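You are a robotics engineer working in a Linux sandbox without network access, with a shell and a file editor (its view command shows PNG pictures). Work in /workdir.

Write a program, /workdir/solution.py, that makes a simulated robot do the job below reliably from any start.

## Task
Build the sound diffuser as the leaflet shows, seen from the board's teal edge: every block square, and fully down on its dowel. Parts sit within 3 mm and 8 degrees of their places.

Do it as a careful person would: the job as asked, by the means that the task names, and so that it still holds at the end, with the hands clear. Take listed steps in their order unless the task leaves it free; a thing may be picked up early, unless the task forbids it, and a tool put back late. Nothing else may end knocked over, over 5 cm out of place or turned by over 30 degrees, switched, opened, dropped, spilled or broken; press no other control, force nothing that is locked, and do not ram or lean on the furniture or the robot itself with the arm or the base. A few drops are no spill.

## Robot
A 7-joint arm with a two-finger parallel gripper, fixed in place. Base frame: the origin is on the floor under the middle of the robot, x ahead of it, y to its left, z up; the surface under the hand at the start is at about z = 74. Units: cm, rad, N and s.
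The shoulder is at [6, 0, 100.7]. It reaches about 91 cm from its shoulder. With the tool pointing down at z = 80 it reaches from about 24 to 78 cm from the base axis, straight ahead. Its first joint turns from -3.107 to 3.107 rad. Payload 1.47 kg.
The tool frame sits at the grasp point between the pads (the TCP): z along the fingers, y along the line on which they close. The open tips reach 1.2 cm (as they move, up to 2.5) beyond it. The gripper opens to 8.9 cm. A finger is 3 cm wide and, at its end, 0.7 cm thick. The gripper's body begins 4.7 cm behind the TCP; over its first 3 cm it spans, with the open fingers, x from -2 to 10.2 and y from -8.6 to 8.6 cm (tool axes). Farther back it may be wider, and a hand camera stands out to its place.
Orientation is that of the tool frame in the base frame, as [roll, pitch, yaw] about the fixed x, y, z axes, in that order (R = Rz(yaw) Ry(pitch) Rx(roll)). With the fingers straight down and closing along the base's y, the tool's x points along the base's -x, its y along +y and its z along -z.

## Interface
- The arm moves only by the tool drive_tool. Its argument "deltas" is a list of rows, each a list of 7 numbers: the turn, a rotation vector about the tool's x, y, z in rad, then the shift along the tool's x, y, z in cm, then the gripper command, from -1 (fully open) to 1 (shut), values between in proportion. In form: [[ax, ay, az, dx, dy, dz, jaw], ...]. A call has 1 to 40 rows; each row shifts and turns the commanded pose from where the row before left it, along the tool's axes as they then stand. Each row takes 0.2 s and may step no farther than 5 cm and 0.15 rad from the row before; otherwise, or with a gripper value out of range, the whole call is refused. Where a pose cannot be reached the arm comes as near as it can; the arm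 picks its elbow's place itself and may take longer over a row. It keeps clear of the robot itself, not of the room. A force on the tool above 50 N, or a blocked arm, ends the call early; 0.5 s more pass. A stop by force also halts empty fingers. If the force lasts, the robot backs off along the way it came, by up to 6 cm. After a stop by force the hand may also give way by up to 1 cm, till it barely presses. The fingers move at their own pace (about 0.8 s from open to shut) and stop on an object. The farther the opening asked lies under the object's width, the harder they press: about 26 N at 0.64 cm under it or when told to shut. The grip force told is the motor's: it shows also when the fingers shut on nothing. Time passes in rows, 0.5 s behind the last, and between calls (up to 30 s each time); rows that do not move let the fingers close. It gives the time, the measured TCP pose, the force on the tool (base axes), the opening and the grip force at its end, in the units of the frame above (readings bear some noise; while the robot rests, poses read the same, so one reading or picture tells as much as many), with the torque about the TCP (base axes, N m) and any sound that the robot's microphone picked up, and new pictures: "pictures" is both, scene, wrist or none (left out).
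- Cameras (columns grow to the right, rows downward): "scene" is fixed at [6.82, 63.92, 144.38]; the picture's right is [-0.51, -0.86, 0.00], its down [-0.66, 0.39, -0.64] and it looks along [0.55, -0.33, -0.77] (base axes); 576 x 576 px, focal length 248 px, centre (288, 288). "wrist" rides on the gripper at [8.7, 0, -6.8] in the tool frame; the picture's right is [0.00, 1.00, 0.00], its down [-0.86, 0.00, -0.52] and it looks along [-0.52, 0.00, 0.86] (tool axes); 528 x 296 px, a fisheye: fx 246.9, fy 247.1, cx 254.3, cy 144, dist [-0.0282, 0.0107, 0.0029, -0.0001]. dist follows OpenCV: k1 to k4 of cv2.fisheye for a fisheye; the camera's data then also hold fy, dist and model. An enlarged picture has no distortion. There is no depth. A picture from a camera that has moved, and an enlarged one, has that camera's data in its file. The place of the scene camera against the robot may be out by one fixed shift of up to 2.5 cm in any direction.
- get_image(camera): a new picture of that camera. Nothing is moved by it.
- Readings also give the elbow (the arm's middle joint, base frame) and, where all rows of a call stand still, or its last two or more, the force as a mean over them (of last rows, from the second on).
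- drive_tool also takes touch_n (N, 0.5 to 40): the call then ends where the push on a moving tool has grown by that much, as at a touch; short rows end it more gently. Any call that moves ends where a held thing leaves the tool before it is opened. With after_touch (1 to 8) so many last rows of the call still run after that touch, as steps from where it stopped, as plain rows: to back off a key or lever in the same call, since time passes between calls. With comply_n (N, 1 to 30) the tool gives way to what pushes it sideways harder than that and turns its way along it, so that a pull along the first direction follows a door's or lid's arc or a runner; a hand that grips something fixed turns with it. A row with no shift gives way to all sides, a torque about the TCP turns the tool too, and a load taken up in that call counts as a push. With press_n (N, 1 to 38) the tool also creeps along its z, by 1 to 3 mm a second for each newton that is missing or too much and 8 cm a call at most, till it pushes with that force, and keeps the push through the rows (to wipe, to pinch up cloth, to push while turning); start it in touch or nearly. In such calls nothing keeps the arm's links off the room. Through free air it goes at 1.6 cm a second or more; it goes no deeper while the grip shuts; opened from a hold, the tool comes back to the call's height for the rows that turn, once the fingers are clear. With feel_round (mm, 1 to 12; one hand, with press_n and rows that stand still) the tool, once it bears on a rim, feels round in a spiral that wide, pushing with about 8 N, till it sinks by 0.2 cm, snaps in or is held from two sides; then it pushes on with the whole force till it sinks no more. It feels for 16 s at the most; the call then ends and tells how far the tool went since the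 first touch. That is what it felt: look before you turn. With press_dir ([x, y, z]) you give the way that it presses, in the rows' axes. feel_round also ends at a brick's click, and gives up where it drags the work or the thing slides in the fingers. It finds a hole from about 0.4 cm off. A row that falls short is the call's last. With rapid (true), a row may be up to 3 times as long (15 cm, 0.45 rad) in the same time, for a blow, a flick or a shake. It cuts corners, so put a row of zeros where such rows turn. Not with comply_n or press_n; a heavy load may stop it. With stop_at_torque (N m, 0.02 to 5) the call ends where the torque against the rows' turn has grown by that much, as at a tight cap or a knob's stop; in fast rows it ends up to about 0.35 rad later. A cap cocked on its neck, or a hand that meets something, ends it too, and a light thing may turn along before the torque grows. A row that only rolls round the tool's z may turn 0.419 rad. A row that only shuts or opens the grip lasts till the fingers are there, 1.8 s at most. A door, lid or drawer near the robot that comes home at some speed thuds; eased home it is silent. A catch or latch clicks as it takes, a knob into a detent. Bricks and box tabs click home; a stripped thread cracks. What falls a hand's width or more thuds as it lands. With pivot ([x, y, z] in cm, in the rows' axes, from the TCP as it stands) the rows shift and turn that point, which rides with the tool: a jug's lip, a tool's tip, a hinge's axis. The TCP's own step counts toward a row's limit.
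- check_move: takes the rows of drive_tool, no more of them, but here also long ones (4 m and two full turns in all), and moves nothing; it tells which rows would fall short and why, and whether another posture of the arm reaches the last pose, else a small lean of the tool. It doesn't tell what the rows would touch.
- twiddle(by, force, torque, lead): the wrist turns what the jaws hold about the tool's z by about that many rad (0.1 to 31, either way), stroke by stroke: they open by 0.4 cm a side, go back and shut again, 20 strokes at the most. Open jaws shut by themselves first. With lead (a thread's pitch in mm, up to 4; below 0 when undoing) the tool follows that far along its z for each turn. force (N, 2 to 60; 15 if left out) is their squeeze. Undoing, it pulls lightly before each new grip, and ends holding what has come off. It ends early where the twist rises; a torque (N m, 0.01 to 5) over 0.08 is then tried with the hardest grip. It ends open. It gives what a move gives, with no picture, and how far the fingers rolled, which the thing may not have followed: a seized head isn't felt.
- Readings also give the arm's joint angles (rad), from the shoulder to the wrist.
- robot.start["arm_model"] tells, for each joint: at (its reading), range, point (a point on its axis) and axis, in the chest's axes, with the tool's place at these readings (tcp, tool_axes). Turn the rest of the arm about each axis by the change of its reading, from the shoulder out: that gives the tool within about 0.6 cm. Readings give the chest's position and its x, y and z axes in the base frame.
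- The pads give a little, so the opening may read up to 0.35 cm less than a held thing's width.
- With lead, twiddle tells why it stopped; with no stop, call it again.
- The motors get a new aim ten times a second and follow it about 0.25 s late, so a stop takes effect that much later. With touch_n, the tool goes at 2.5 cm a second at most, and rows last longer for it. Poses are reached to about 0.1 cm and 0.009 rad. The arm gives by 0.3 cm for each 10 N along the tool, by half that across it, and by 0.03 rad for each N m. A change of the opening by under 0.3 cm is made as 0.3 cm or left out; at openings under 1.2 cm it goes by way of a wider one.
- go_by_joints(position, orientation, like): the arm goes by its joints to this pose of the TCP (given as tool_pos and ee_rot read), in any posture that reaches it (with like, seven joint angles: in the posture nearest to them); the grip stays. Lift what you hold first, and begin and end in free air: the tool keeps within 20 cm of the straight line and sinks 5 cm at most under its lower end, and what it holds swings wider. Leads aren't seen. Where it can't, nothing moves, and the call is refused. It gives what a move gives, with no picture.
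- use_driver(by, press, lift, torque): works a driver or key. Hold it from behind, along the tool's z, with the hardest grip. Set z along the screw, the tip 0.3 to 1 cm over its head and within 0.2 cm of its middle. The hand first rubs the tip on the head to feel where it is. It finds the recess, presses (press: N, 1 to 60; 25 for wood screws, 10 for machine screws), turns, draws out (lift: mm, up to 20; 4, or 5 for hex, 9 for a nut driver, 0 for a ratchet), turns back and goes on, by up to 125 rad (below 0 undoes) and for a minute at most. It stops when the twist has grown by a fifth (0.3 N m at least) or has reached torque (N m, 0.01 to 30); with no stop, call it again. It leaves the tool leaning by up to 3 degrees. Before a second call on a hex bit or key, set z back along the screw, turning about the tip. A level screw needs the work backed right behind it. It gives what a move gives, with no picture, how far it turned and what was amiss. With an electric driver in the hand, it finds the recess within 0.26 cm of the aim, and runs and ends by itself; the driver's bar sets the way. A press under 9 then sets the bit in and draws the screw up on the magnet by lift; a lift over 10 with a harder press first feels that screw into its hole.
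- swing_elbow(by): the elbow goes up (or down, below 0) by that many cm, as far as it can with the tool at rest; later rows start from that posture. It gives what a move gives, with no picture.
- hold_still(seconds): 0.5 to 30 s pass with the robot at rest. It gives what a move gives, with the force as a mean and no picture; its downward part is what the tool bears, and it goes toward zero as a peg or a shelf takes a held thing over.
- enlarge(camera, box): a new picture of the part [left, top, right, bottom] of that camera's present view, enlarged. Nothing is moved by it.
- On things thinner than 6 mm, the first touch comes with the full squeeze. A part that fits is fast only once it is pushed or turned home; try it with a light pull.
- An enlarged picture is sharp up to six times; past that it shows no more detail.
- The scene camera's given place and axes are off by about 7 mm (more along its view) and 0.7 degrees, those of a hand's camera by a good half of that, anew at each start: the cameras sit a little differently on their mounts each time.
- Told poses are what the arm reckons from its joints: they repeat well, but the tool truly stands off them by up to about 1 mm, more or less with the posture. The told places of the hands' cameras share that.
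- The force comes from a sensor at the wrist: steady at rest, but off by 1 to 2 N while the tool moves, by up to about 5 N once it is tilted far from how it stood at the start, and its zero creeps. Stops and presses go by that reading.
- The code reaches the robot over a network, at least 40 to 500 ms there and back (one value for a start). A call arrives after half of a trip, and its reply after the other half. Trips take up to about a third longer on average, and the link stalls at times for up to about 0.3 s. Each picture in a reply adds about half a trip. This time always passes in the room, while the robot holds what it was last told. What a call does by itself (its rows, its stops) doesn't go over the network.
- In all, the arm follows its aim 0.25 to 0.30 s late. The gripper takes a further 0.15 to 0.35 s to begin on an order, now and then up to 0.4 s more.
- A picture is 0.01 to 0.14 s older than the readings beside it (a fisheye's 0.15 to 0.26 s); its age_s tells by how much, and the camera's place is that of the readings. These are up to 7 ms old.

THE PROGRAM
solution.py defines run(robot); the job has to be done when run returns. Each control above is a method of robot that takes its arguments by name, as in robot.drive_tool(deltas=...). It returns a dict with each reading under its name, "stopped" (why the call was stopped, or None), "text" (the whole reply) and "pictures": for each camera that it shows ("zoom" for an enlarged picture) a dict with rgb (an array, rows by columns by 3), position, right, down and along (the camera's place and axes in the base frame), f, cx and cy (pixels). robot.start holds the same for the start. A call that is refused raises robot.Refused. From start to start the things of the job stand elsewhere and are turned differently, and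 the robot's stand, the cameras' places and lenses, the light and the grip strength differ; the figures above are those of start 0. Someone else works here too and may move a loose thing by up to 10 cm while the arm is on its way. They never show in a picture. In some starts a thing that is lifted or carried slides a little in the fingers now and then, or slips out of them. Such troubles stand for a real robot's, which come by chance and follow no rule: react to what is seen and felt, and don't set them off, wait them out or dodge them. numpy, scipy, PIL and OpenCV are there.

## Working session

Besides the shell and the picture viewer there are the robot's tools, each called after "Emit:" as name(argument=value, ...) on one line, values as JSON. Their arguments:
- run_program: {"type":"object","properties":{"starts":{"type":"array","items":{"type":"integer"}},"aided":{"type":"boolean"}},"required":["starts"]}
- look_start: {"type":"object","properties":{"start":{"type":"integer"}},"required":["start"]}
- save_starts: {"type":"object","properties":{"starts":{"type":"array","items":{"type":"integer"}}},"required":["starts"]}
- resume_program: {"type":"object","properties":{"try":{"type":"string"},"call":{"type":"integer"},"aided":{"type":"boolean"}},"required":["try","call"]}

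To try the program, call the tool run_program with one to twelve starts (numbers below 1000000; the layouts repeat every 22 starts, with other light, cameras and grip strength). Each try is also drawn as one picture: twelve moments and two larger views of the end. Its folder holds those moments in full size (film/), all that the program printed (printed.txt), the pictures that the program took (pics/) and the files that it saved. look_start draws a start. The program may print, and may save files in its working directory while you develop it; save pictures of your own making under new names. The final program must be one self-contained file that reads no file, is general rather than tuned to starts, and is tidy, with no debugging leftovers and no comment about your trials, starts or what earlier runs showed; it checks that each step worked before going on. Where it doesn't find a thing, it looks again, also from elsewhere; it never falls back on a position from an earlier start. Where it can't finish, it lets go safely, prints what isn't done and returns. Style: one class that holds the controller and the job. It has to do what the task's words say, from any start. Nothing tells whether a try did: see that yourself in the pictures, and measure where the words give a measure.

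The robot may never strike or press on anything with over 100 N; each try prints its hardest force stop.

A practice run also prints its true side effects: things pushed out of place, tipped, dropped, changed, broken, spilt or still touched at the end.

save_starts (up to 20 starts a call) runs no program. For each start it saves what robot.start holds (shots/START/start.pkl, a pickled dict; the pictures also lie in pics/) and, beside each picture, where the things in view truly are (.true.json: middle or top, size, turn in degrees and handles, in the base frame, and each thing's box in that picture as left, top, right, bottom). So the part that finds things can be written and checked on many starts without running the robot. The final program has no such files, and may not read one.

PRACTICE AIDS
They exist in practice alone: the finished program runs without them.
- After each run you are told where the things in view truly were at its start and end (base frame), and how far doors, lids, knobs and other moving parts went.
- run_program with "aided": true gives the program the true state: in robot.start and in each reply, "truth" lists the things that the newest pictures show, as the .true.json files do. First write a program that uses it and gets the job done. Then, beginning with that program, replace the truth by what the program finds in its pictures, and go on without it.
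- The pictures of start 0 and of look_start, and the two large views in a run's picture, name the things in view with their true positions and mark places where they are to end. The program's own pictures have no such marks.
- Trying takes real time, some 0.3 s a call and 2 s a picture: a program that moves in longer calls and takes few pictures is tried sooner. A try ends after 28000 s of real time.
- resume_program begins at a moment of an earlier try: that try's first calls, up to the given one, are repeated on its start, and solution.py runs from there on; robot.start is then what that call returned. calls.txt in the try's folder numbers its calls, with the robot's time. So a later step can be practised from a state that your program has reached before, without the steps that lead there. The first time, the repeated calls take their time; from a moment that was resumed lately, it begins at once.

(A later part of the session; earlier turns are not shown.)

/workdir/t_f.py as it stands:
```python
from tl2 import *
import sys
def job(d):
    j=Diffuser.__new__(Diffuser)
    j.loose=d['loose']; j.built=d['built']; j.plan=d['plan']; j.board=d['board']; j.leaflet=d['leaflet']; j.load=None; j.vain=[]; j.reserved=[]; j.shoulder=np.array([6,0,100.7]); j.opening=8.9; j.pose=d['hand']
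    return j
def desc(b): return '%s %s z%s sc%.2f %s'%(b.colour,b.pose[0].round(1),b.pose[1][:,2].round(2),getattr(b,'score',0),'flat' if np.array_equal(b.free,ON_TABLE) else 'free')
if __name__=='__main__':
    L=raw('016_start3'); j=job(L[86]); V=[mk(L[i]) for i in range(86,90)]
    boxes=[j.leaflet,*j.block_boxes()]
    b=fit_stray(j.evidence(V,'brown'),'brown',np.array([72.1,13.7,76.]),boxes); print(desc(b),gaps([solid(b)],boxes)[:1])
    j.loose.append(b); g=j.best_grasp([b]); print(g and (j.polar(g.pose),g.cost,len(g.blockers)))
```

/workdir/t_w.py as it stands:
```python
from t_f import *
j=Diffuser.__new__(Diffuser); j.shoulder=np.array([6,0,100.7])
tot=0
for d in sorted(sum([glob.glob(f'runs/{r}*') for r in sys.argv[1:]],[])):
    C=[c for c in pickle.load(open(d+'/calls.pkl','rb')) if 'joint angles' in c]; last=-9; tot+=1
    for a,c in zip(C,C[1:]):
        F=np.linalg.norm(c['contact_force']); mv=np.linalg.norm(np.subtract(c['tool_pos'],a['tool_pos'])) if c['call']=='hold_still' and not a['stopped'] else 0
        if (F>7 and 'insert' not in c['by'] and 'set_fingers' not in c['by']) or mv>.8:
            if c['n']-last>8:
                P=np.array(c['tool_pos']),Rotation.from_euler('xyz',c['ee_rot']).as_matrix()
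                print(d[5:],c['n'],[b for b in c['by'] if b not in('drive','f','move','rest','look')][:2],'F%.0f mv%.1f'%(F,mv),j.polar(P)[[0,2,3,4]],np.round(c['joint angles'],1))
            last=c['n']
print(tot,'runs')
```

Emit:
run_program(starts=[132,133,134,135,136,137,138,139,140,141,142,143])

```text
start 132: the program ran to its end; ended at 1152 s after 655 calls; force stops 0; side effects: none; picture: runs/023_start132/film.png
truly, at the start (base frame, cm): medium diffuser block middle [27.5, 48.9, 77.8], turned 46.0 degrees; short diffuser block middle [24.5, 78.5, 75.3], turned -23.0 degrees; tall diffuser block middle [26.6, 70.9, 79.1], turned 45.0 degrees; low diffuser block middle [63.3, 1.2, 76.5], turned -136.0 degrees; medium diffuser block middle [40.7, 63.0, 77.8], turned -89.0 degrees; low diffuser block middle [71.1, 28.9, 76.5], turned 151.0 degrees; tall diffuser block middle [73.2, 8.9, 79.1], turned 167.0 degrees; medium diffuser block middle [52.9, 20.9, 77.8], turned 22.0 degrees; short diffuser block middle [64.2, 44.4, 75.3], turned 122.0 degrees; medium diffuser block middle [25.5, 62.2, 77.8], turned 130.0 degrees; low diffuser block middle [44.6, 19.4, 76.5], turned -67.0 degrees; short diffuser block middle [34.8, 31.8, 75.3], turned 145.0 degrees; tall diffuser block middle [60.9, 30.1, 79.1], turned 29.0 degrees; tall diffuser block middle [24.8, 38.0, 79.1], turned 132.0 degrees; low diffuser block middle [54.2, 54.8, 76.5], turned -131.0 degrees; short diffuser block middle [16.9, 57.3, 75.3], turned 167.0 degrees
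truly, at the end (base frame, cm): medium diffuser block middle [56.3, 39.0, 79.3], turned 45.0 degrees; short diffuser block middle [41.6, 36.0, 76.8], turned 135.0 degrees; tall diffuser block middle [50.4, 44.8, 80.6], turned 45.0 degrees; low diffuser block middle [44.6, 38.9, 78.0], turned -45.0 degrees; medium diffuser block middle [41.6, 41.9, 79.3], turned -135.0 degrees; low diffuser block middle [38.7, 38.9, 78.0], turned -135.0 degrees; tall diffuser block middle [35.7, 41.9, 80.6], turned -135.0 degrees; medium diffuser block middle [44.5, 50.7, 79.3], turned 45.0 degrees; short diffuser block middle [47.5, 36.0, 76.8], turned 45.0 degrees; medium diffuser block middle [50.4, 38.9, 79.3], turned 135.0 degrees; low diffuser block middle [53.4, 41.9, 78.0], turned -45.0 degrees; short diffuser block middle [53.3, 36.0, 76.8], turned -135.0 degrees; tall diffuser block middle [44.6, 44.8, 80.6], turned 45.0 degrees; tall diffuser block middle [50.4, 33.1, 80.6], turned 135.0 degrees; low diffuser block middle [47.5, 30.1, 78.0], turned -135.0 degrees; short diffuser block middle [47.5, 47.7, 76.8], turned 135.0 degrees
Looking again: a block is not where it was.
The diffuser is built.
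built 17 calls 655 pics 125 t 1152.2

start 133: the program ran to its end; ended at 1054 s after 556 calls; force stops 0; side effects: none; picture: runs/023_start133/film.png
truly, at the start (base frame, cm): medium diffuser block middle [12.2, 54.5, 77.8], turned 47.0 degrees; short diffuser block middle [43.6, 59.7, 75.3], turned -42.0 degrees; tall diffuser block middle [-8.7, 69.4, 79.1], turned 154.0 degrees; low diffuser block middle [56.3, 41.7, 76.5], turned 90.0 degrees; medium diffuser block middle [31.9, 73.3, 77.8], turned -23.0 degrees; low diffuser block middle [58.2, 18.3, 76.5], turned -130.0 degrees; tall diffuser block middle [60.8, 30.4, 79.1], turned 171.0 degrees; medium diffuser block middle [50.3, 35.6, 77.8], turned -110.0 degrees; short diffuser block middle [43.1, 27.2, 75.3], turned 71.0 degrees; medium diffuser block middle [14.5, 62.2, 77.8], turned 70.0 degrees; low diffuser block middle [20.8, 37.9, 76.5], turned -83.0 degrees; short diffuser block middle [26.7, 68.0, 75.3], turned -125.0 degrees; tall diffuser block middle [50.6, 16.0, 79.1], turned 25.0 degrees; tall diffuser block middle [8.7, 73.5, 79.1], turned -180.0 degrees; low diffuser block middle [1.7, 54.7, 76.5], turned -144.0 degrees; short diffuser block middle [8.6, 44.0, 75.3], turned 3.0 degrees
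truly, at the end (base frame, cm): medium diffuser block middle [36.2, 46.0, 79.3], turned 45.0 degrees; short diffuser block middle [27.5, 43.1, 76.8], turned 135.0 degrees; tall diffuser block middle [30.4, 51.9, 80.6], turned 135.0 degrees; low diffuser block middle [24.5, 46.0, 78.0], turned 45.0 degrees; medium diffuser block middle [27.4, 48.9, 79.3], turned -45.0 degrees; low diffuser block middle [33.3, 37.2, 78.0], turned -135.0 degrees; tall diffuser block middle [36.3, 40.1, 80.6], turned -135.0 degrees; medium diffuser block middle [42.1, 46.0, 79.3], turned -135.0 degrees; short diffuser block middle [39.2, 43.1, 76.8], turned -135.0 degrees; medium diffuser block middle [30.4, 57.7, 79.3], turned 45.0 degrees; low diffuser block middle [30.4, 46.0, 78.0], turned -135.0 degrees; short diffuser block middle [33.3, 43.1, 76.8], turned -135.0 degrees; tall diffuser block middle [36.3, 51.9, 80.6], turned 45.0 degrees; tall diffuser block middle [21.6, 49.0, 80.6], turned 135.0 degrees; low diffuser block middle [27.4, 54.8, 78.0], turned 135.0 degrees; short diffuser block middle [33.3, 54.8, 76.8], turned 45.0 degrees
The diffuser is built.
built 17 calls 556 pics 102 t 1053.5

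start 134: the program ran to its end; ended at 927 s after 528 calls; force stops 0; side effects: none; picture: runs/023_start134/film.png
truly, at the start (base frame, cm): medium diffuser block middle [13.6, 48.7, 77.8], turned 121.0 degrees; short diffuser block middle [18.2, 35.8, 75.3], turned 87.0 degrees; tall diffuser block middle [39.7, 60.3, 79.1], turned -6.0 degrees; low diffuser block middle [24.6, 28.4, 76.5], turned -90.0 degrees; medium diffuser block middle [28.9, 52.8, 77.8], turned 51.0 degrees; low diffuser block middle [66.1, 25.7, 76.5], turned 77.0 degrees; tall diffuser block middle [59.3, 19.4, 79.1], turned 128.0 degrees; medium diffuser block middle [47.4, 10.7, 77.8], turned -104.0 degrees; short diffuser block middle [75.6, 19.5, 75.3], turned -119.0 degrees; medium diffuser block middle [8.0, 54.9, 77.8], turned -96.0 degrees; low diffuser block middle [33.0, 22.1, 76.5], turned 49.0 degrees; short diffuser block middle [27.8, 68.3, 75.3], turned 58.0 degrees; tall diffuser block middle [77.3, 11.1, 79.1], turned -70.0 degrees; tall diffuser block middle [22.4, 73.0, 79.1], turned 30.0 degrees; low diffuser block middle [16.6, 66.6, 76.5], turned -57.0 degrees; short diffuser block middle [28.8, 41.4, 75.3], turned 177.0 degrees
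truly, at the end (base frame, cm): medium diffuser block middle [41.7, 34.7, 79.3], turned 45.0 degrees; short diffuser block middle [47.6, 40.6, 76.8], turned 135.0 degrees; tall diffuser block middle [44.6, 37.6, 80.6], turned -45.0 degrees; low diffuser block middle [41.7, 40.6, 78.0], turned -135.0 degrees; medium diffuser block middle [56.4, 31.8, 79.3], turned 44.0 degrees; low diffuser block middle [44.6, 31.8, 78.0], turned 45.0 degrees; tall diffuser block middle [50.5, 37.7, 80.6], turned 135.0 degrees; medium diffuser block middle [50.5, 31.8, 79.3], turned -45.0 degrees; short diffuser block middle [41.7, 28.8, 76.8], turned -45.0 degrees; medium diffuser block middle [44.6, 43.5, 79.3], turned -135.0 degrees; low diffuser block middle [53.4, 34.7, 78.0], turned 45.0 degrees; short diffuser block middle [47.6, 28.9, 76.8], turned 135.0 degrees; tall diffuser block middle [50.5, 25.9, 80.6], turned -45.0 degrees; tall diffuser block middle [35.8, 34.7, 80.6], turned -45.0 degrees; low diffuser block middle [47.6, 23.0, 78.0], turned 135.0 degrees; short diffuser block middle [53.4, 28.9, 76.8], turned -135.0 degrees
The diffuser is built.
built 17 calls 528 pics 99 t 926.6

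start 135: the program ran to its end; ended at 971 s after 534 calls; force stops 0; side effects: none; picture: runs/023_start135/film.png
truly, at the start (base frame, cm): medium diffuser block middle [54.1, 19.6, 77.8], turned -81.0 degrees; short diffuser block middle [71.8, 22.0, 75.3], turned -34.0 degrees; tall diffuser block middle [70.8, 32.8, 79.1], turned 56.0 degrees; low diffuser block middle [40.5, -5.3, 76.5], turned -174.0 degrees; medium diffuser block middle [45.9, 41.8, 77.8], turned 148.0 degrees; low diffuser block middle [38.5, -12.2, 76.5], turned 171.0 degrees; tall diffuser block middle [68.7, -22.5, 79.1], turned -49.0 degrees; medium diffuser block middle [37.3, -44.5, 77.8], turned 73.0 degrees; short diffuser block middle [49.3, -29.1, 75.3], turned 139.0 degrees; medium diffuser block middle [43.7, 29.3, 77.8], turned 90.0 degrees; low diffuser block middle [51.0, -37.0, 76.5], turned 132.0 degrees; short diffuser block middle [69.9, 5.5, 75.3], turned 9.0 degrees; tall diffuser block middle [71.2, -3.5, 79.1], turned 4.0 degrees; tall diffuser block middle [42.3, 21.6, 79.1], turned 152.0 degrees; low diffuser block middle [59.4, 25.6, 76.5], turned 2.0 degrees; short diffuser block middle [60.2, 35.2, 75.3], turned 58.0 degrees
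truly, at the end (base frame, cm): medium diffuser block middle [62.3, -7.2, 79.3], turned -90.0 degrees; short diffuser block middle [58.2, -7.2, 76.8], turned -180.0 degrees; tall diffuser block middle [49.9, 9.4, 80.6], turned 0.0 degrees; low diffuser block middle [49.9, -7.3, 78.0], turned 180.0 degrees; medium diffuser block middle [62.3, 9.4, 79.3], turned 90.0 degrees; low diffuser block middle [49.9, 5.2, 78.0], turned -90.0 degrees; tall diffuser block middle [58.2, 5.2, 80.6], turned 0.0 degrees; medium diffuser block middle [58.2, -3.1, 79.3], turned 90.0 degrees; short diffuser block middle [62.3, 5.2, 76.8], turned 180.0 degrees; medium diffuser block middle [54.0, 5.2, 79.3], turned 0.0 degrees; low diffuser block middle [58.2, 9.4, 78.0], turned 180.0 degrees; short diffuser block middle [49.9, 1.1, 76.8], turned -90.0 degrees; tall diffuser block middle [62.3, 1.1, 80.6], turned 0.0 degrees; tall diffuser block middle [54.0, -7.2, 80.6], turned 90.0 degrees; low diffuser block middle [54.0, 1.1, 78.0], turned -90.0 degrees; short diffuser block middle [54.0, -3.1, 76.8], turned 0.0 degrees
The diffuser is built.
built 17 calls 534 pics 96 t 970.6

start 136: the program ran to its end; ended at 1152 s after 643 calls; force stops 0; side effects: none; picture: runs/023_start136/film.png
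truly, at the start (base frame, cm): medium diffuser block middle [3.7, 49.7, 77.8], turned -12.0 degrees; short diffuser block middle [6.4, 60.1, 75.3], turned 25.0 degrees; tall diffuser block middle [25.1, 31.2, 79.1], turned 91.0 degrees; low diffuser block middle [60.3, 21.6, 76.5], turned 180.0 degrees; medium diffuser block middle [30.8, 48.6, 77.8], turned -41.0 degrees; low diffuser block middle [59.1, 12.3, 76.5], turned 110.0 degrees; tall diffuser block middle [55.3, 3.6, 79.1], turned -14.0 degrees; medium diffuser block middle [71.6, 16.3, 77.8], turned -46.0 degrees; short diffuser block middle [78.3, 7.8, 75.3], turned 87.0 degrees; medium diffuser block middle [18.4, 46.3, 77.8], turned 57.0 degrees; low diffuser block middle [33.8, 21.2, 76.5], turned 177.0 degrees; short diffuser block middle [24.0, 55.5, 75.3], turned 99.0 degrees; tall diffuser block middle [79.3, 18.2, 79.1], turned -87.0 degrees; tall diffuser block middle [14.0, 57.3, 79.1], turned 30.0 degrees; low diffuser block middle [40.6, 60.6, 76.5], turned 74.0 degrees; short diffuser block middle [10.7, 41.7, 75.3], turned 77.0 degrees
truly, at the end (base frame, cm): medium diffuser block middle [41.1, 47.1, 79.3], turned -45.0 degrees; short diffuser block middle [44.0, 32.4, 76.8], turned -45.0 degrees; tall diffuser block middle [41.0, 41.2, 80.6], turned 45.0 degrees; low diffuser block middle [41.1, 35.3, 78.0], turned -135.0 degrees; medium diffuser block middle [46.9, 35.3, 79.3], turned -45.0 degrees; low diffuser block middle [49.8, 38.3, 78.0], turned 135.0 degrees; tall diffuser block middle [46.9, 41.2, 80.6], turned 45.0 degrees; medium diffuser block middle [38.1, 38.3, 79.3], turned -45.0 degrees; short diffuser block middle [38.1, 32.4, 76.8], turned 135.0 degrees; medium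 diffuser block middle [52.8, 35.4, 79.3], turned 45.0 degrees; low diffuser block middle [35.2, 35.4, 78.0], turned -135.0 degrees; short diffuser block middle [49.9, 32.4, 76.8], turned 135.0 degrees; tall diffuser block middle [32.2, 38.3, 80.6], turned -45.0 degrees; tall diffuser block middle [46.9, 29.5, 80.6], turned -45.0 degrees; low diffuser block middle [38.1, 44.2, 78.0], turned 45.0 degrees; short diffuser block middle [44.0, 44.1, 76.8], turned 45.0 degrees
Looking again: a block is not where it was.
The diffuser is built.
built 17 calls 643 pics 118 t 1152.0

start 137: the program ran to its end; ended at 1125 s after 574 calls; force stops 0; side effects: none; picture: runs/023_start137/film.png
truly, at the start (base frame, cm): medium diffuser block middle [33.0, 56.8, 77.8], turned 168.0 degrees; short diffuser block middle [17.4, 59.9, 75.3], turned 127.0 degrees; tall diffuser block middle [24.1, 48.6, 79.1], turned -126.0 degrees; low diffuser block middle [45.4, 20.5, 76.5], turned -12.0 degrees; medium diffuser block middle [37.2, 25.5, 77.8], turned 7.0 degrees; low diffuser block middle [73.0, -1.4, 76.5], turned 89.0 degrees; tall diffuser block middle [58.7, 1.7, 79.1], turned 53.0 degrees; medium diffuser block middle [79.5, 16.8, 77.8], turned -150.0 degrees; short diffuser block middle [85.5, 9.4, 75.3], turned 125.0 degrees; medium diffuser block middle [26.4, 37.3, 77.8], turned -57.0 degrees; low diffuser block middle [59.0, 12.9, 76.5], turned -19.0 degrees; short diffuser block middle [43.5, 46.8, 75.3], turned 83.0 degrees; tall diffuser block middle [68.5, 22.7, 79.1], turned 74.0 degrees; tall diffuser block middle [24.9, 69.6, 79.1], turned 83.0 degrees; low diffuser block middle [41.7, 66.4, 76.5], turned 65.0 degrees; short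 diffuser block middle [12.4, 48.5, 75.3], turned 67.0 degrees
truly, at the end (base frame, cm): medium diffuser block middle [51.7, 43.6, 79.3], turned 135.0 degrees; short diffuser block middle [60.5, 28.9, 76.8], turned 135.0 degrees; tall diffuser block middle [57.5, 37.7, 80.6], turned -135.0 degrees; low diffuser block middle [51.7, 31.8, 78.0], turned 45.0 degrees; medium diffuser block middle [63.4, 31.8, 79.3], turned 45.0 degrees; low diffuser block middle [60.5, 34.8, 78.0], turned 135.0 degrees; tall diffuser block middle [57.6, 26.0, 80.6], turned 135.0 degrees; medium diffuser block middle [48.7, 34.8, 79.3], turned -135.0 degrees; short diffuser block middle [48.8, 28.9, 76.8], turned -135.0 degrees; medium diffuser block middle [57.6, 31.8, 79.3], turned -135.0 degrees; low diffuser block middle [48.7, 40.6, 78.0], turned -45.0 degrees; short diffuser block middle [54.6, 28.9, 76.8], turned 135.0 degrees; tall diffuser block middle [51.7, 37.7, 80.6], turned 135.0 degrees; tall diffuser block middle [42.8, 34.8, 80.6], turned 45.0 degrees; low diffuser block middle [54.6, 23.0, 78.0], turned 135.0 degrees; short diffuser block middle [54.6, 40.7, 76.8], turned 45.0 degrees
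The diffuser is built.
built 17 calls 574 pics 105 t 1125.1

start 138: the program ran to its end; ended at 1599 s after 847 calls; force stops 0; side effects: none; picture: runs/023_start138/film.png
truly, at the start (base frame, cm): medium diffuser block middle [18.6, 40.7, 77.8], turned 66.0 degrees; short diffuser block middle [39.1, 57.4, 75.3], turned -130.0 degrees; tall diffuser block middle [53.1, 48.6, 79.1], turned 68.0 degrees; low diffuser block middle [64.8, -6.8, 76.5], turned -121.0 degrees; medium diffuser block middle [35.2, 49.4, 77.8], turned -26.0 degrees; low diffuser block middle [81.4, -1.8, 76.5], turned -152.0 degrees; tall diffuser block middle [49.4, 11.9, 79.1], turned 73.0 degrees; medium diffuser block middle [63.3, 8.8, 77.8], turned 130.0 degrees; short diffuser block middle [88.3, 10.5, 75.3], turned 114.0 degrees; medium diffuser block middle [40.0, 67.4, 77.8], turned 72.0 degrees; low diffuser block middle [89.9, 1.6, 76.5], turned 157.0 degrees; short diffuser block middle [30.7, 32.2, 75.3], turned 52.0 degrees; tall diffuser block middle [40.7, 19.3, 79.1], turned 173.0 degrees; tall diffuser block middle [12.8, 49.2, 79.1], turned 170.0 degrees; low diffuser block middle [45.7, 45.4, 76.5], turned 88.0 degrees; short diffuser block middle [28.7, 43.3, 75.3], turned 65.0 degrees
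truly, at the end (base frame, cm): medium diffuser block middle [55.2, 40.0, 79.3], turned 45.0 degrees; short diffuser block middle [64.0, 25.3, 76.8], turned -135.0 degrees; tall diffuser block middle [46.4, 31.2, 80.6], turned 45.0 degrees; low diffuser block middle [64.1, 31.2, 78.0], turned -44.0 degrees; medium diffuser block middle [67.0, 28.2, 79.3], turned -45.0 degrees; low diffuser block middle [49.4, 28.2, 78.0], turned -135.0 degrees; tall diffuser block middle [55.2, 34.1, 80.6], turned 135.0 degrees; medium diffuser block middle [61.1, 28.3, 79.3], turned 135.0 degrees; short diffuser block middle [52.3, 25.3, 76.8], turned 45.0 degrees; medium diffuser block middle [52.3, 31.2, 79.3], turned 45.0 degrees; low diffuser block middle [58.2, 19.5, 78.0], turned -135.0 degrees; short diffuser block middle [58.2, 37.1, 76.8], turned 45.0 degrees; tall diffuser block middle [61.1, 22.4, 80.6], turned -135.0 degrees; tall diffuser block middle [61.1, 34.1, 80.6], turned 135.0 degrees; low diffuser block middle [52.3, 37.1, 78.0], turned -45.0 degrees; short diffuser block middle [58.2, 25.3, 76.8], turned 45.0 degrees
Looking again: a block is not where it was.
Looking again: a block slipped out of the fingers.
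Looking again: a block is not where it was.
The diffuser is built.
built 17 calls 847 pics 174 t 1598.4

start 139: the program ran to its end; ended at 1179 s after 655 calls; force stops 0; side effects: none; picture: runs/023_start139/film.png
truly, at the start (base frame, cm): medium diffuser block middle [37.2, 42.6, 77.8], turned -60.0 degrees; short diffuser block middle [69.8, 37.4, 75.3], turned -115.0 degrees; tall diffuser block middle [61.9, 27.2, 79.1], turned 84.0 degrees; low diffuser block middle [68.9, -23.7, 76.5], turned -105.0 degrees; medium diffuser block middle [33.4, 21.4, 77.8], turned 129.0 degrees; low diffuser block middle [49.5, -23.8, 76.5], turned 166.0 degrees; tall diffuser block middle [37.4, -24.9, 79.1], turned -45.0 degrees; medium diffuser block middle [36.5, 1.1, 77.8], turned 160.0 degrees; short diffuser block middle [35.4, -32.7, 75.3], turned -175.0 degrees; medium diffuser block middle [59.4, 40.1, 77.8], turned -43.0 degrees; low diffuser block middle [52.0, -32.7, 76.5], turned -72.0 degrees; short diffuser block middle [35.2, 34.9, 75.3], turned -25.0 degrees; tall diffuser block middle [58.8, -17.0, 79.1], turned 32.0 degrees; tall diffuser block middle [73.2, 44.7, 79.1], turned -62.0 degrees; low diffuser block middle [47.7, 44.6, 76.5], turned -71.0 degrees; short diffuser block middle [49.5, 28.7, 75.3], turned 24.0 degrees
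truly, at the end (base frame, cm): medium diffuser block middle [49.0, 10.2, 79.3], turned -90.0 degrees; short diffuser block middle [44.9, 6.1, 76.8], turned -90.0 degrees; tall diffuser block middle [53.1, 10.2, 80.6], turned 90.0 degrees; low diffuser block middle [57.3, 1.9, 78.0], turned -90.0 degrees; medium diffuser block middle [57.3, 14.3, 79.3], turned 90.0 degrees; low diffuser block middle [53.2, 14.4, 78.0], turned -180.0 degrees; tall diffuser block middle [57.3, 6.0, 80.6], turned 0.0 degrees; medium diffuser block middle [53.1, 1.9, 79.3], turned -180.0 degrees; short diffuser block middle [49.0, 1.9, 76.8], turned -90.0 degrees; medium diffuser block middle [57.3, -2.3, 79.3], turned -90.0 degrees; low diffuser block middle [44.8, -2.2, 78.0], turned 0.0 degrees; short diffuser block middle [53.2, -2.3, 76.8], turned -90.0 degrees; tall diffuser block middle [49.0, -2.2, 80.6], turned 90.0 degrees; tall diffuser block middle [44.9, 14.3, 80.6], turned -90.0 degrees; low diffuser block middle [49.0, 6.0, 78.0], turned -90.0 degrees; short diffuser block middle [57.3, 10.2, 76.8], turned 0.0 degrees
Looking again: a block is not where it was.
Looking again: a block slipped out of the fingers.
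The diffuser is built.
built 17 calls 655 pics 134 t 1178.8

start 140: the program ran to its end; ended at 1245 s after 697 calls; force stops 0; side effects: none; picture: runs/023_start140/film.png
truly, at the start (base frame, cm): medium diffuser block middle [30.6, 57.7, 77.8], turned -61.0 degrees; short diffuser block middle [20.6, 39.0, 75.3], turned 127.0 degrees; tall diffuser block middle [36.2, 17.0, 79.1], turned -111.0 degrees; low diffuser block middle [48.8, 3.9, 76.5], turned 172.0 degrees; medium diffuser block middle [37.8, 66.7, 77.8], turned -158.0 degrees; low diffuser block middle [69.8, -8.3, 76.5], turned 156.0 degrees; tall diffuser block middle [78.2, 8.7, 79.1], turned -44.0 degrees; medium diffuser block middle [57.2, -0.9, 77.8], turned 77.0 degrees; short diffuser block middle [63.7, 14.6, 75.3], turned -178.0 degrees; medium diffuser block middle [27.5, 25.0, 77.8], turned 70.0 degrees; low diffuser block middle [67.3, -16.3, 76.5], turned -145.0 degrees; short diffuser block middle [20.6, 49.3, 75.3], turned 21.0 degrees; tall diffuser block middle [78.4, -4.8, 79.1], turned 38.0 degrees; tall diffuser block middle [32.3, 37.9, 79.1], turned 150.0 degrees; low diffuser block middle [37.6, 45.3, 76.5], turned -59.0 degrees; short diffuser block middle [45.4, 53.6, 75.3], turned 36.0 degrees
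truly, at the end (base frame, cm): medium diffuser block middle [54.0, 28.3, 79.3], turned -45.0 degrees; short diffuser block middle [51.0, 25.4, 76.8], turned 135.0 degrees; tall diffuser block middle [48.1, 34.1, 80.6], turned -135.0 degrees; low diffuser block middle [56.9, 31.2, 78.0], turned -134.0 degrees; medium diffuser block middle [45.2, 31.2, 79.3], turned -135.0 degrees; low diffuser block middle [48.1, 28.3, 78.0], turned -135.0 degrees; tall diffuser block middle [54.0, 22.4, 80.6], turned -44.0 degrees; medium diffuser block middle [48.1, 40.0, 79.3], turned 135.0 degrees; short diffuser block middle [51.0, 37.1, 76.8], turned -135.0 degrees; medium diffuser block middle [59.8, 28.3, 79.3], turned 45.0 degrees; low diffuser block middle [42.3, 28.3, 78.0], turned -45.0 degrees; short diffuser block middle [45.2, 25.4, 76.8], turned -44.0 degrees; tall diffuser block middle [39.3, 31.2, 80.6], turned 45.0 degrees; tall diffuser block middle [54.0, 34.2, 80.6], turned 135.0 degrees; low diffuser block middle [45.2, 37.1, 78.0], turned -44.0 degrees; short diffuser block middle [56.9, 25.4, 76.8], turned 45.0 degrees
Looking again: a block slipped out of the fingers.
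Looking again: a block is not where it was.
The diffuser is built.
built 17 calls 697 pics 143 t 1245.1

start 141: the program ran to its end; ended at 1772 s after 1034 calls; force stops 0; side effects: none; picture: runs/023_start141/film.png
truly, at the start (base frame, cm): medium diffuser block middle [28.3, 69.2, 77.8], turned 20.0 degrees; short diffuser block middle [16.1, 66.9, 75.3], turned -124.0 degrees; tall diffuser block middle [2.0, 51.3, 79.1], turned -11.0 degrees; low diffuser block middle [60.3, 34.3, 76.5], turned 164.0 degrees; medium diffuser block middle [29.5, 58.1, 77.8], turned -99.0 degrees; low diffuser block middle [71.8, 23.7, 76.5], turned -20.0 degrees; tall diffuser block middle [59.1, 20.7, 79.1], turned 55.0 degrees; medium diffuser block middle [43.6, 17.9, 77.8], turned -32.0 degrees; short diffuser block middle [62.9, 9.1, 75.3], turned -163.0 degrees; medium diffuser block middle [14.2, 46.7, 77.8], turned -14.0 degrees; low diffuser block middle [49.9, 7.3, 76.5], turned 101.0 degrees; short diffuser block middle [30.0, 29.3, 75.3], turned -131.0 degrees; tall diffuser block middle [54.8, 12.4, 79.1], turned 95.0 degrees; tall diffuser block middle [35.0, 65.3, 79.1], turned -38.0 degrees; low diffuser block middle [15.8, 78.4, 76.5], turned 175.0 degrees; short diffuser block middle [20.2, 56.2, 75.3], turned -64.0 degrees
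truly, at the end (base frame, cm): medium diffuser block middle [34.6, 41.7, 79.3], turned -45.0 degrees; short diffuser block middle [46.3, 35.9, 76.8], turned -135.0 degrees; tall diffuser block middle [28.7, 41.7, 80.6], turned -45.0 degrees; low diffuser block middle [37.5, 38.8, 78.0], turned 135.0 degrees; medium diffuser block middle [49.2, 38.8, 79.3], turned -135.0 degrees; low diffuser block middle [34.5, 47.6, 78.0], turned 45.0 degrees; tall diffuser block middle [43.4, 33.0, 80.6], turned 45.0 degrees; medium diffuser block middle [43.4, 38.8, 79.3], turned -45.0 degrees; short diffuser block middle [34.6, 35.9, 76.8], turned -135.0 degrees; medium diffuser block middle [37.5, 50.5, 79.3], turned -45.0 degrees; low diffuser block middle [31.6, 38.8, 78.0], turned 135.0 degrees; short diffuser block middle [40.4, 47.6, 76.8], turned -135.0 degrees; tall diffuser block middle [43.3, 44.7, 80.6], turned 135.0 degrees; tall diffuser block middle [37.5, 44.7, 80.6], turned -45.0 degrees; low diffuser block middle [40.5, 30.0, 78.0], turned 135.0 degrees; short diffuser block middle [40.4, 35.9, 76.8], turned 135.0 degrees
Looking again: a block slipped out of the fingers.
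Looking again: a block would not go onto its dowel.
Looking again: a block slipped out of the fingers.
Looking again: a block slipped out of the fingers.
Looking again: a block slipped out of the fingers.
The diffuser is built.
built 17 calls 1034 pics 219 t 1771.6

start 142: the program ran to its end; ended at 1131 s after 650 calls; force stops 0; side effects: none; picture: runs/023_start142/film.png
truly, at the start (base frame, cm): medium diffuser block middle [32.7, 29.6, 77.8], turned 126.0 degrees; short diffuser block middle [34.4, 57.4, 75.3], turned -15.0 degrees; tall diffuser block middle [52.4, 54.5, 79.1], turned 117.0 degrees; low diffuser block middle [50.1, -26.7, 76.5], turned -35.0 degrees; medium diffuser block middle [33.9, 18.9, 77.8], turned -19.0 degrees; low diffuser block middle [33.4, -12.7, 76.5], turned 112.0 degrees; tall diffuser block middle [41.8, -26.1, 79.1], turned -34.0 degrees; medium diffuser block middle [57.3, -3.5, 77.8], turned -142.0 degrees; short diffuser block middle [31.9, -1.5, 75.3], turned 171.0 degrees; medium diffuser block middle [40.1, 39.2, 77.8], turned 60.0 degrees; low diffuser block middle [44.9, -14.3, 76.5], turned -115.0 degrees; short diffuser block middle [59.8, 37.1, 75.3], turned 111.0 degrees; tall diffuser block middle [66.6, -20.0, 79.1], turned -23.0 degrees; tall diffuser block middle [77.2, 38.5, 79.1], turned 53.0 degrees; low diffuser block middle [48.5, 46.0, 76.5], turned 31.0 degrees; short diffuser block middle [51.6, 35.3, 75.3], turned 66.0 degrees
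truly, at the end (base frame, cm): medium diffuser block middle [57.3, 24.3, 79.3], turned 89.0 degrees; short diffuser block middle [57.3, 20.2, 76.8], turned -90.0 degrees; tall diffuser block middle [49.0, 7.7, 80.6], turned 90.0 degrees; low diffuser block middle [53.2, 24.3, 78.0], turned 0.0 degrees; medium diffuser block middle [53.2, 11.8, 79.3], turned -90.0 degrees; low diffuser block middle [49.0, 16.0, 78.0], turned 179.0 degrees; tall diffuser block middle [57.3, 16.0, 80.6], turned 0.0 degrees; medium diffuser block middle [49.0, 20.1, 79.3], turned 180.0 degrees; short diffuser block middle [44.9, 16.0, 76.8], turned 180.0 degrees; medium diffuser block middle [57.3, 7.7, 79.3], turned 0.0 degrees; low diffuser block middle [57.3, 11.9, 78.0], turned -90.0 degrees; short diffuser block middle [53.2, 7.7, 76.8], turned 90.0 degrees; tall diffuser block middle [53.2, 20.1, 80.6], turned 90.0 degrees; tall diffuser block middle [44.9, 24.3, 80.6], turned 0.0 degrees; low diffuser block middle [44.9, 7.7, 78.0], turned 0.0 degrees; short diffuser block middle [49.0, 11.8, 76.8], turned 0.0 degrees
Looking again: a block slipped out of the fingers.
Looking again: a block slipped out of the fingers.
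The diffuser is built.
built 17 calls 650 pics 132 t 1131.0

start 143: the program ran to its end; ended at 1729 s after 821 calls; force stops 0; side effects: none; picture: runs/023_start143/film.png
truly, at the start (base frame, cm): medium diffuser block middle [45.0, 55.4, 77.8], turned 112.0 degrees; short diffuser block middle [16.9, 47.8, 75.3], turned 56.0 degrees; tall diffuser block middle [28.0, 28.4, 79.1], turned -178.0 degrees; low diffuser block middle [74.5, 2.0, 76.5], turned 159.0 degrees; medium diffuser block middle [3.7, 48.5, 77.8], turned 138.0 degrees; low diffuser block middle [65.1, 16.3, 76.5], turned -59.0 degrees; tall diffuser block middle [84.2, 1.3, 79.1], turned 160.0 degrees; medium diffuser block middle [60.8, 7.5, 77.8], turned 157.0 degrees; short diffuser block middle [66.8, -6.4, 75.3], turned 150.0 degrees; medium diffuser block middle [34.1, 49.9, 77.8], turned 7.0 degrees; low diffuser block middle [43.0, 10.2, 76.5], turned 52.0 degrees; short diffuser block middle [44.8, 71.3, 75.3], turned -12.0 degrees; tall diffuser block middle [39.8, 17.1, 79.1], turned -47.0 degrees; tall diffuser block middle [21.9, 54.4, 79.1], turned 35.0 degrees; low diffuser block middle [36.7, 60.9, 76.5], turned -126.0 degrees; short diffuser block middle [29.1, 40.7, 75.3], turned -27.0 degrees
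truly, at the end (base frame, cm): medium diffuser block middle [45.1, 31.3, 79.3], turned 45.0 degrees; short diffuser block middle [51.0, 25.4, 76.8], turned 45.0 degrees; tall diffuser block middle [53.9, 22.5, 80.6], turned 135.0 degrees; low diffuser block middle [51.0, 19.6, 78.0], turned -135.0 degrees; medium diffuser block middle [53.9, 28.4, 79.3], turned 135.0 degrees; low diffuser block middle [56.9, 31.3, 78.0], turned -45.0 degrees; tall diffuser block middle [39.3, 31.3, 80.6], turned -135.0 degrees; medium diffuser block middle [48.1, 40.1, 79.3], turned -135.0 degrees; short diffuser block middle [51.0, 37.2, 76.8], turned 134.0 degrees; medium diffuser block middle [59.8, 28.4, 79.3], turned -45.0 degrees; low diffuser block middle [42.2, 28.3, 78.0], turned 135.0 degrees; short diffuser block middle [45.1, 25.4, 76.8], turned -45.0 degrees; tall diffuser block middle [53.9, 34.2, 80.6], turned -45.0 degrees; tall diffuser block middle [48.1, 34.2, 80.6], turned 45.0 degrees; low diffuser block middle [45.1, 37.2, 78.0], turned 135.0 degrees; short diffuser block middle [56.9, 25.4, 76.8], turned -45.0 degrees
Looking again: a block slipped out of the fingers.
Looking again: a block slipped out of the fingers.
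Looking again: a block slipped out of the fingers.
Looking again: a block is not where it was.
The diffuser is built.
built 17 calls 821 pics 180 t 1729.1
```

```bash
cd /workdir && export OMP_NUM_THREADS=1 && python3 t_w.py 023; grep -n -E "insert False|measure_load False|inspect False|find_stray [a-z]+ None" runs/023*/trace.txt | cut -c6-150; echo; awk '$1>95 && $1<290' runs/023_start141/trace.txt | grep -v -E "inspect True|short|follow_board" | cut -c1-175 | head -60; ./tr.sh 023_start138 | grep -v -E "short|comply" | cut -c1-150
```

```text
12 runs
023_start132/trace.txt:171:496 t882 insert False
023_start135/trace.txt:190:457 t838 insert False
023_start140/trace.txt:25:111 t187 insert False
023_start141/trace.txt:23:111 t174 insert False
023_start141/trace.txt:81:292 t508 insert False
023_start141/trace.txt:88:311 t534 insert False
023_start141/trace.txt:95:323 t554 insert False

108 t167 stop {'touch_n': 10} foot [8.33 2.03 1.54] F [-0.1, 0.2, 0.4] [-0.02, 0.0, 0.01] ['stopped in row 5: touch; the commanded pose now lies on the ']
109 t169 stop {'press_n': 10} foot [8.33 2.22 1.53] F [-1.2, -1.0, 9.7] [-0.05, 0.05, 0.01] []
111 t174 stop {'press_n': 10, 'feel_round': 3} foot [8.23 2.36 0.75] F [-0.2, 0.2, 0.2] [-0.01, -0.05, 0.01] ['stopped in row 5: it sank and bears again, or is held from t']
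111 t174 insert False
112 t175 carry 4.9
114 t177 measure_load True [-0.08 -0.    0.97] -1.6
120 t186 stop {'touch_n': 10} foot [8.28 2.21 0.09] F [-0.1, 0.3, 0.3] [-0.01, -0.01, 0.01] ['stopped in row 12: touch; the commanded pose now lies on the']
121 t188 stop {'press_n': 12, 'comply_n': 2} foot [8.29 2.43 0.07] F [-1.0, -0.4, 10.2] [-0.04, -0.23, 0.01] []
121 t188 insert True
125 t193 choose 0 blue [20.1 56.  75.3] z[0. 0. 1.] sc1.00 flat [57.7   1.32 76.93  2.28  0.  ] o6.2 c1 0s
133 t211 pick w 3.99
134 t218 carry 9.8
136 t219 measure_load True [-0.01 -0.    0.42] -0.1
144 t234 stop {'touch_n': 10} foot [ 4.16 -2.05  0.12] F [0.0, 0.4, 0.0] [-0.04, -0.02, 0.01] ['stopped in row 11: touch; the commanded pose now lies on the']
145 t235 stop {'press_n': 12, 'comply_n': 2} foot [ 4.16 -1.96  0.11] F [-2.5, -2.8, 13.4] [-0.08, 0.2, -0.02] []
145 t235 insert True
149 t240 choose 0 blue [62.7  9.  75.3] z[0. 0. 1.] sc0.95 flat [57.45  0.16 76.93  0.15  0.  ] o6.2 c2 0s
157 t257 pick w 3.99
158 t262 LOST [46.99 29.14 89.63] [13.65 -2.14 14.25] ['drive', 'drive', 'move', 'carry', 'carry', 'set_on']
161 t267 unfold None
198 t321 find_stray blue blue [47.7 26.5 75.3] z[0. 0. 1.] sc0.99 flat 27s
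198 t321 survey 17 [] []
213 t346 choose 0 blue [47.7 26.5 75.3] z[0. 0. 1.] sc0.99 flat [49.46  0.57 76.93 -0.14  0.  ] o6.2 c2 0s
216 t350 approach False blue [47.8 26.6 75.3] z[-0. -0. -1.] sc0.99 flat [2.17 0.91]
217 t351 choose 3 blue [47.8 26.6 75.3] z[-0. -0. -1.] sc0.99 flat [49.5   0.57 76.93 -0.15  0.  ] o6.2 c38 1s
225 t365 pick w 3.99
225 t365 free_spot blue [15.8 59.2 75.3] z[-0. -0. -1.] sc0.00 flat 1s
227 t375 carry 9.6
229 t376 measure_load True [-0.04  0.    0.4 ] 0.0
232 t384 stop {'touch_n': 5} foot [-29.78  -2.72   1.19] F [0.1, -0.1, 0.1] [-0.01, 0.03, 0.01] ['stopped in row 8: touch; the commanded pose now lies on the ']
234 t388 choose 2 blue [15.8 59.2 75.3] z[-0. -0. -1.] sc0.00 flat [60.    1.43 77.36  1.55 -0.52] o6.2 c28 1s
242 t404 pick w 3.99
242 t404 free_spot blue [13.4 64.  76. ] z[1.   0.09 0.  ] sc0.00 flat 2s
243 t414 carry 5.6
245 t415 measure_load True [-0.32  0.    1.49] 29.6
248 t421 stop {'touch_n': 5} foot [-35.54  -1.97   0.44] F [-0.3, 0.6, -1.7] [-0.03, -0.28, -0.07] ['stopped in row 9: touch; the commanded pose now lies on the ']
250 t425 choose 1 blue [13.4 64.  76. ] z[1.   0.09 0.  ] sc0.00 flat [64.43  1.42 77.82 -1.54 -0.52] o6.9 c20 1s
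258 t442 pick w 4.09
258 t442 free_spot blue [13.1 63.9 75.3] z[-0. -0.  1.] sc0.00 flat 0s
259 t447 carry 7.5
261 t448 measure_load True [-1.12  0.    1.46] 59.6
264 t455 stop {'touch_n': 5} foot [-34.85  -1.16  -1.4 ] F [-0.5, 0.7, -2.0] [-0.02, -0.29, -0.08] ['stopped in row 8: touch; the commanded pose now lies on the ']
266 t459 choose 0 blue [13.1 63.9 75.3] z[-0. -0.  1.] sc0.00 flat [64.33  1.46 76.93  0.2   0.  ] o6.2 c0 0s
274 t475 pick w 3.99
275 t483 carry 9.7
277 t484 measure_load True [ 0.11 -0.    0.62] -6.2
289 t502 stop {'touch_n': 10} foot [-0.03 -6.17  1.56] F [0.1, 0.3, -0.1] [-0.05, 0.01, 0.01] ['stopped in row 5: touch; the commanded pose now lies on the ']
== 023_start138
27 t47 unfold None 
153 t283 measure_load True [-0.03 0. 1.28] 34.4 
223 t417 unfold None 
260 t483 find_stray red red [69.6 40.5 76.5] z[0. 0. 1.] sc0.99 flat 30s 
312 t590 measure_load True [-0.67 -0. 0.76] 17.0 
355 t674 measure_load True [-0.59 -0. 0.74] 17.4 
371 t708 measure_load True [-0.12 -0. 0.72] 0.9 
404 t768 measure_load True [-1.6 -0. 0.46] 42.7 
523 t996 measure_load True [-0.54 -0. 0.62] 8.6 
572 t1088 measure_load True [-0.21 -0. 0.81] -3.3 
594 t1126 LOST [53.13 48.58 95.02] [-15.84 10.85 19.59] ['drive', 'drive', 'move', 'carry', 'carry', 'set_on'] 
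597 t1132 unfold None 
637 t1204 find_stray tan tan [46.6 41.1 76.] z[0.82 0.58 0.] sc0.99 flat 30s 
706 t1333 choose 2 tan [46.6 41.1 76.] z[0.82 0.58 0.] sc0.99 flat [57.23 0.79 78.8 -0.18 0.45] o6.2 c27 1s 
714 t1349 free_spot tan [38. 46.7 76.] z[0.57 0.82 -0.] sc0.00 flat 1s 
717 t1355 measure_load True [-0.71 0. -2.31] 64.5 
720 t1361 stop {'touch_n': 5} foot [-24.29 -6.25 0.55] F [0.9, -0.1, 0.1] [-0.03, 0.04, 0.01] ['stopped in row 7: touch; the commanded pose now lies o
722 t1365 choose 2 tan [38. 46.7 76.] z[0.57 0.82 -0.] sc0.00 flat [56.56 0.97 77.39 0. -0.] o6.2 c173 0s 
728 t1375 approach False tan [37.9 46.6 76.] z[-0.56 -0.83 0.] sc0.00 flat [0.79 0.31] 
729 t1378 choose 1 tan [37.9 46.6 76.] z[-0.56 -0.83 0.] sc0.00 flat [55.38 0.97 77.49 0. 1.05] o6.2 c14 0s 
740 t1401 measure_load True [-3. -0. -1.67] -35.0 
751 t1420 unfold None 
791 t1492 find_stray tan tan [35.3 42.7 79.1] z[0. 0. 1.] sc0.93 flat 29s 
808 t1527 unfold None 
```

```bash
cd /workdir && awk '$1>=277 && $1<350' runs/023_start141/trace.txt | grep -v -E "inspect True|short" | cut -c1-215; echo; awk '$1>=95 && $1<109' runs/023_start141/trace.txt | cut -c1-150; for r in 132:496 135:457 140:111; do echo $r; awk -v n=${r#*:} '$1>=n-16 && $1<=n+4' runs/023_start${r%:*}/trace.txt | grep -v -E "inspect True|short|carry|pick" | cut -c1-190; done; awk '$1>=729 && $1<760' runs/023_start138/trace.txt | cut -c1-190
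```

```text
277 t484 measure_load True [ 0.11 -0.    0.62] -6.2
277 t484 follow_board [-0.17  0.05] 0.07
289 t502 stop {'touch_n': 10} foot [-0.03 -6.17  1.56] F [0.1, 0.3, -0.1] [-0.05, 0.01, 0.01] ['stopped in row 5: touch; the commanded pose now lies on the ']
290 t503 stop {'press_n': 10} foot [-0.03 -6.11  1.55] F [-0.8, 0.2, 8.6] [-0.07, 0.09, 0.0] []
292 t508 stop {'press_n': 10, 'feel_round': 3} foot [-0.04 -5.98  0.84] F [0.3, 0.3, -0.5] [-0.02, 0.01, 0.0] ['stopped in row 5: it sank and bears again, or is held from t']
292 t508 insert False
293 t510 carry 6.4
295 t511 measure_load True [ 0.12 -0.    0.62] -6.2
295 t511 follow_board [ 0.25 -1.23] -0.16
308 t528 stop {'touch_n': 10} foot [ 0.03 -6.32  1.57] F [0.1, 0.2, 0.2] [-0.05, 0.03, 0.0] ['stopped in row 4: touch; the commanded pose now lies on the ']
309 t530 stop {'press_n': 10} foot [ 0.   -6.11  1.55] F [-0.8, -1.3, 10.5] [-0.09, 0.05, 0.0] []
311 t534 stop {'press_n': 10, 'feel_round': 3} foot [-0.07 -5.88  0.65] F [0.3, -0.1, -0.4] [0.04, 0.02, 0.0] ['stopped in row 5: it sank and bears again, or is held from t']
311 t534 insert False
312 t536 carry 6.2
314 t537 measure_load True [ 0.11 -0.    0.62] -6.2
314 t537 follow_board [-0.14 -0.13] -0.06
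320 t546 stop {'touch_n': 10} foot [-0.03 -6.25  1.58] F [0.0, 0.1, 0.2] [-0.05, 0.04, 0.0] ['stopped in row 5: touch; the commanded pose now lies on the ']
321 t548 stop {'press_n': 10} foot [-0.04 -6.14  1.54] F [-1.0, 0.0, 8.5] [-0.02, 0.04, 0.0] []
323 t554 stop {'press_n': 10, 'feel_round': 3} foot [-0.03 -5.91  0.77] F [0.4, 0.3, 0.1] [-0.04, -0.01, 0.0] ['stopped in row 5: it sank and bears again, or is held from t']
323 t554 insert False
323 t554 free_spot blue [15.7 59.1 75.3] z[-0.  0.  1.] sc0.00 flat 0s
324 t561 carry 7.8
326 t562 measure_load True [-0.06 -0.    0.85] -1.8
329 t569 stop {'touch_n': 5} foot [-29.65  -2.67  -1.3 ] F [0.2, 0.3, 0.3] [-0.01, 0.04, 0.01] ['stopped in row 8: touch; the commanded pose now lies on the ']
334 t578 unfold None

95 t148 measure_load True [0.09 0.   0.75] -6.1
95 t148 follow_board [-0.5   0.11] 0.02
108 t167 stop {'touch_n': 10} foot [8.33 2.03 1.54] F [-0.1, 0.2, 0.4] [-0.02, 0.0, 0.01] ['stopped in row 5: touch; the commanded pose now lies on th
132:496
488 t869 measure_load True [0.14 0.   0.28] -1.8
488 t869 follow_board [-0.06  0.05] -0.05
496 t882 stop {'touch_n': 5} foot [4.21 2.1  2.57] F [0.8, 0.2, -1.1] [0.05, -0.01, 0.02] ['stopped in row 20: touch; the commanded pose now lies on the']
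496 t882 insert False
499 t885 measure_load True [-0.01 -0.    0.28] -1.8
499 t885 follow_board [ 0.11 -0.02] -0.06
135:457
442 t806 follow_board [-0.01 -0.08] -0.05
442 t806 choose 0 tan [42.3 21.7 79.1] z[0. 0. 1.] sc0.91 flat [42.31  0.54 84.55  0.54  0.  ] o6.2 c0 0s
453 t828 measure_load True [-0.14  0.    0.41] 0.6
453 t828 follow_board [-0.35  0.31] 0.09
457 t838 stop {'touch_n': 5} foot [ 8.32 -1.95  2.38] F [0.2, 0.4, -0.9] [-0.06, 0.06, -0.01] ['stopped in row 27: touch; the commanded pose now lies on the']
457 t838 insert False
460 t842 measure_load True [-0.2   0.    0.41] 0.6
460 t842 follow_board [ 0.13 -0.09] -0.05
140:111
100 t167 measure_load True [0.3 0.  0.4] -4.7
100 t167 follow_board [-0.04 -0.13] 0.02
108 t180 stop {'touch_n': 10} foot [8.28 2.07 1.71] F [0.2, 0.0, 0.8] [-0.06, 0.02, -0.01] ['stopped in row 5: touch; the commanded pose now lies on the ']
109 t181 stop {'press_n': 10} foot [8.3  2.19 1.68] F [-1.0, 0.2, 8.9] [-0.01, 0.01, 0.0] []
111 t187 stop {'press_n': 10, 'feel_round': 3} foot [8.24 2.36 0.95] F [-0.8, 0.3, 0.2] [-0.05, -0.1, 0.0] ['stopped in row 5: it sank and bears again, or is held from t']
111 t187 insert False
114 t190 measure_load True [0.03 0.   0.8 ] -0.4
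114 t190 follow_board [-0.48 -0.98] 0.05
729 t1378 choose 1 tan [37.9 46.6 76. ] z[-0.56 -0.83  0.  ] sc0.00 flat [55.38  0.97 77.49  0.    1.05] o6.2 c14 0s
737 t1394 pick w 4.0
737 t1394 free_spot tan [36.8 45.  79.1] z[-0.  0.  1.] sc0.00 flat 0s
738 t1400 carry 3.5
740 t1401 measure_load True [-3.   -0.   -1.67] -35.0
743 t1407 stop {'touch_n': 5} foot [-24.35  -6.01  -1.46] F [0.6, 0.3, 0.3] [-0.12, 0.11, 0.0] ['stopped in row 7: touch; the commanded pose now lies on the ']
745 t1411 choose 0 tan [36.8 45.  79.1] z[-0.  0.  1.] sc0.00 flat [54.54  0.97 84.55  0.   -0.  ] o6.2 c0 0s
751 t1420 unfold None
```

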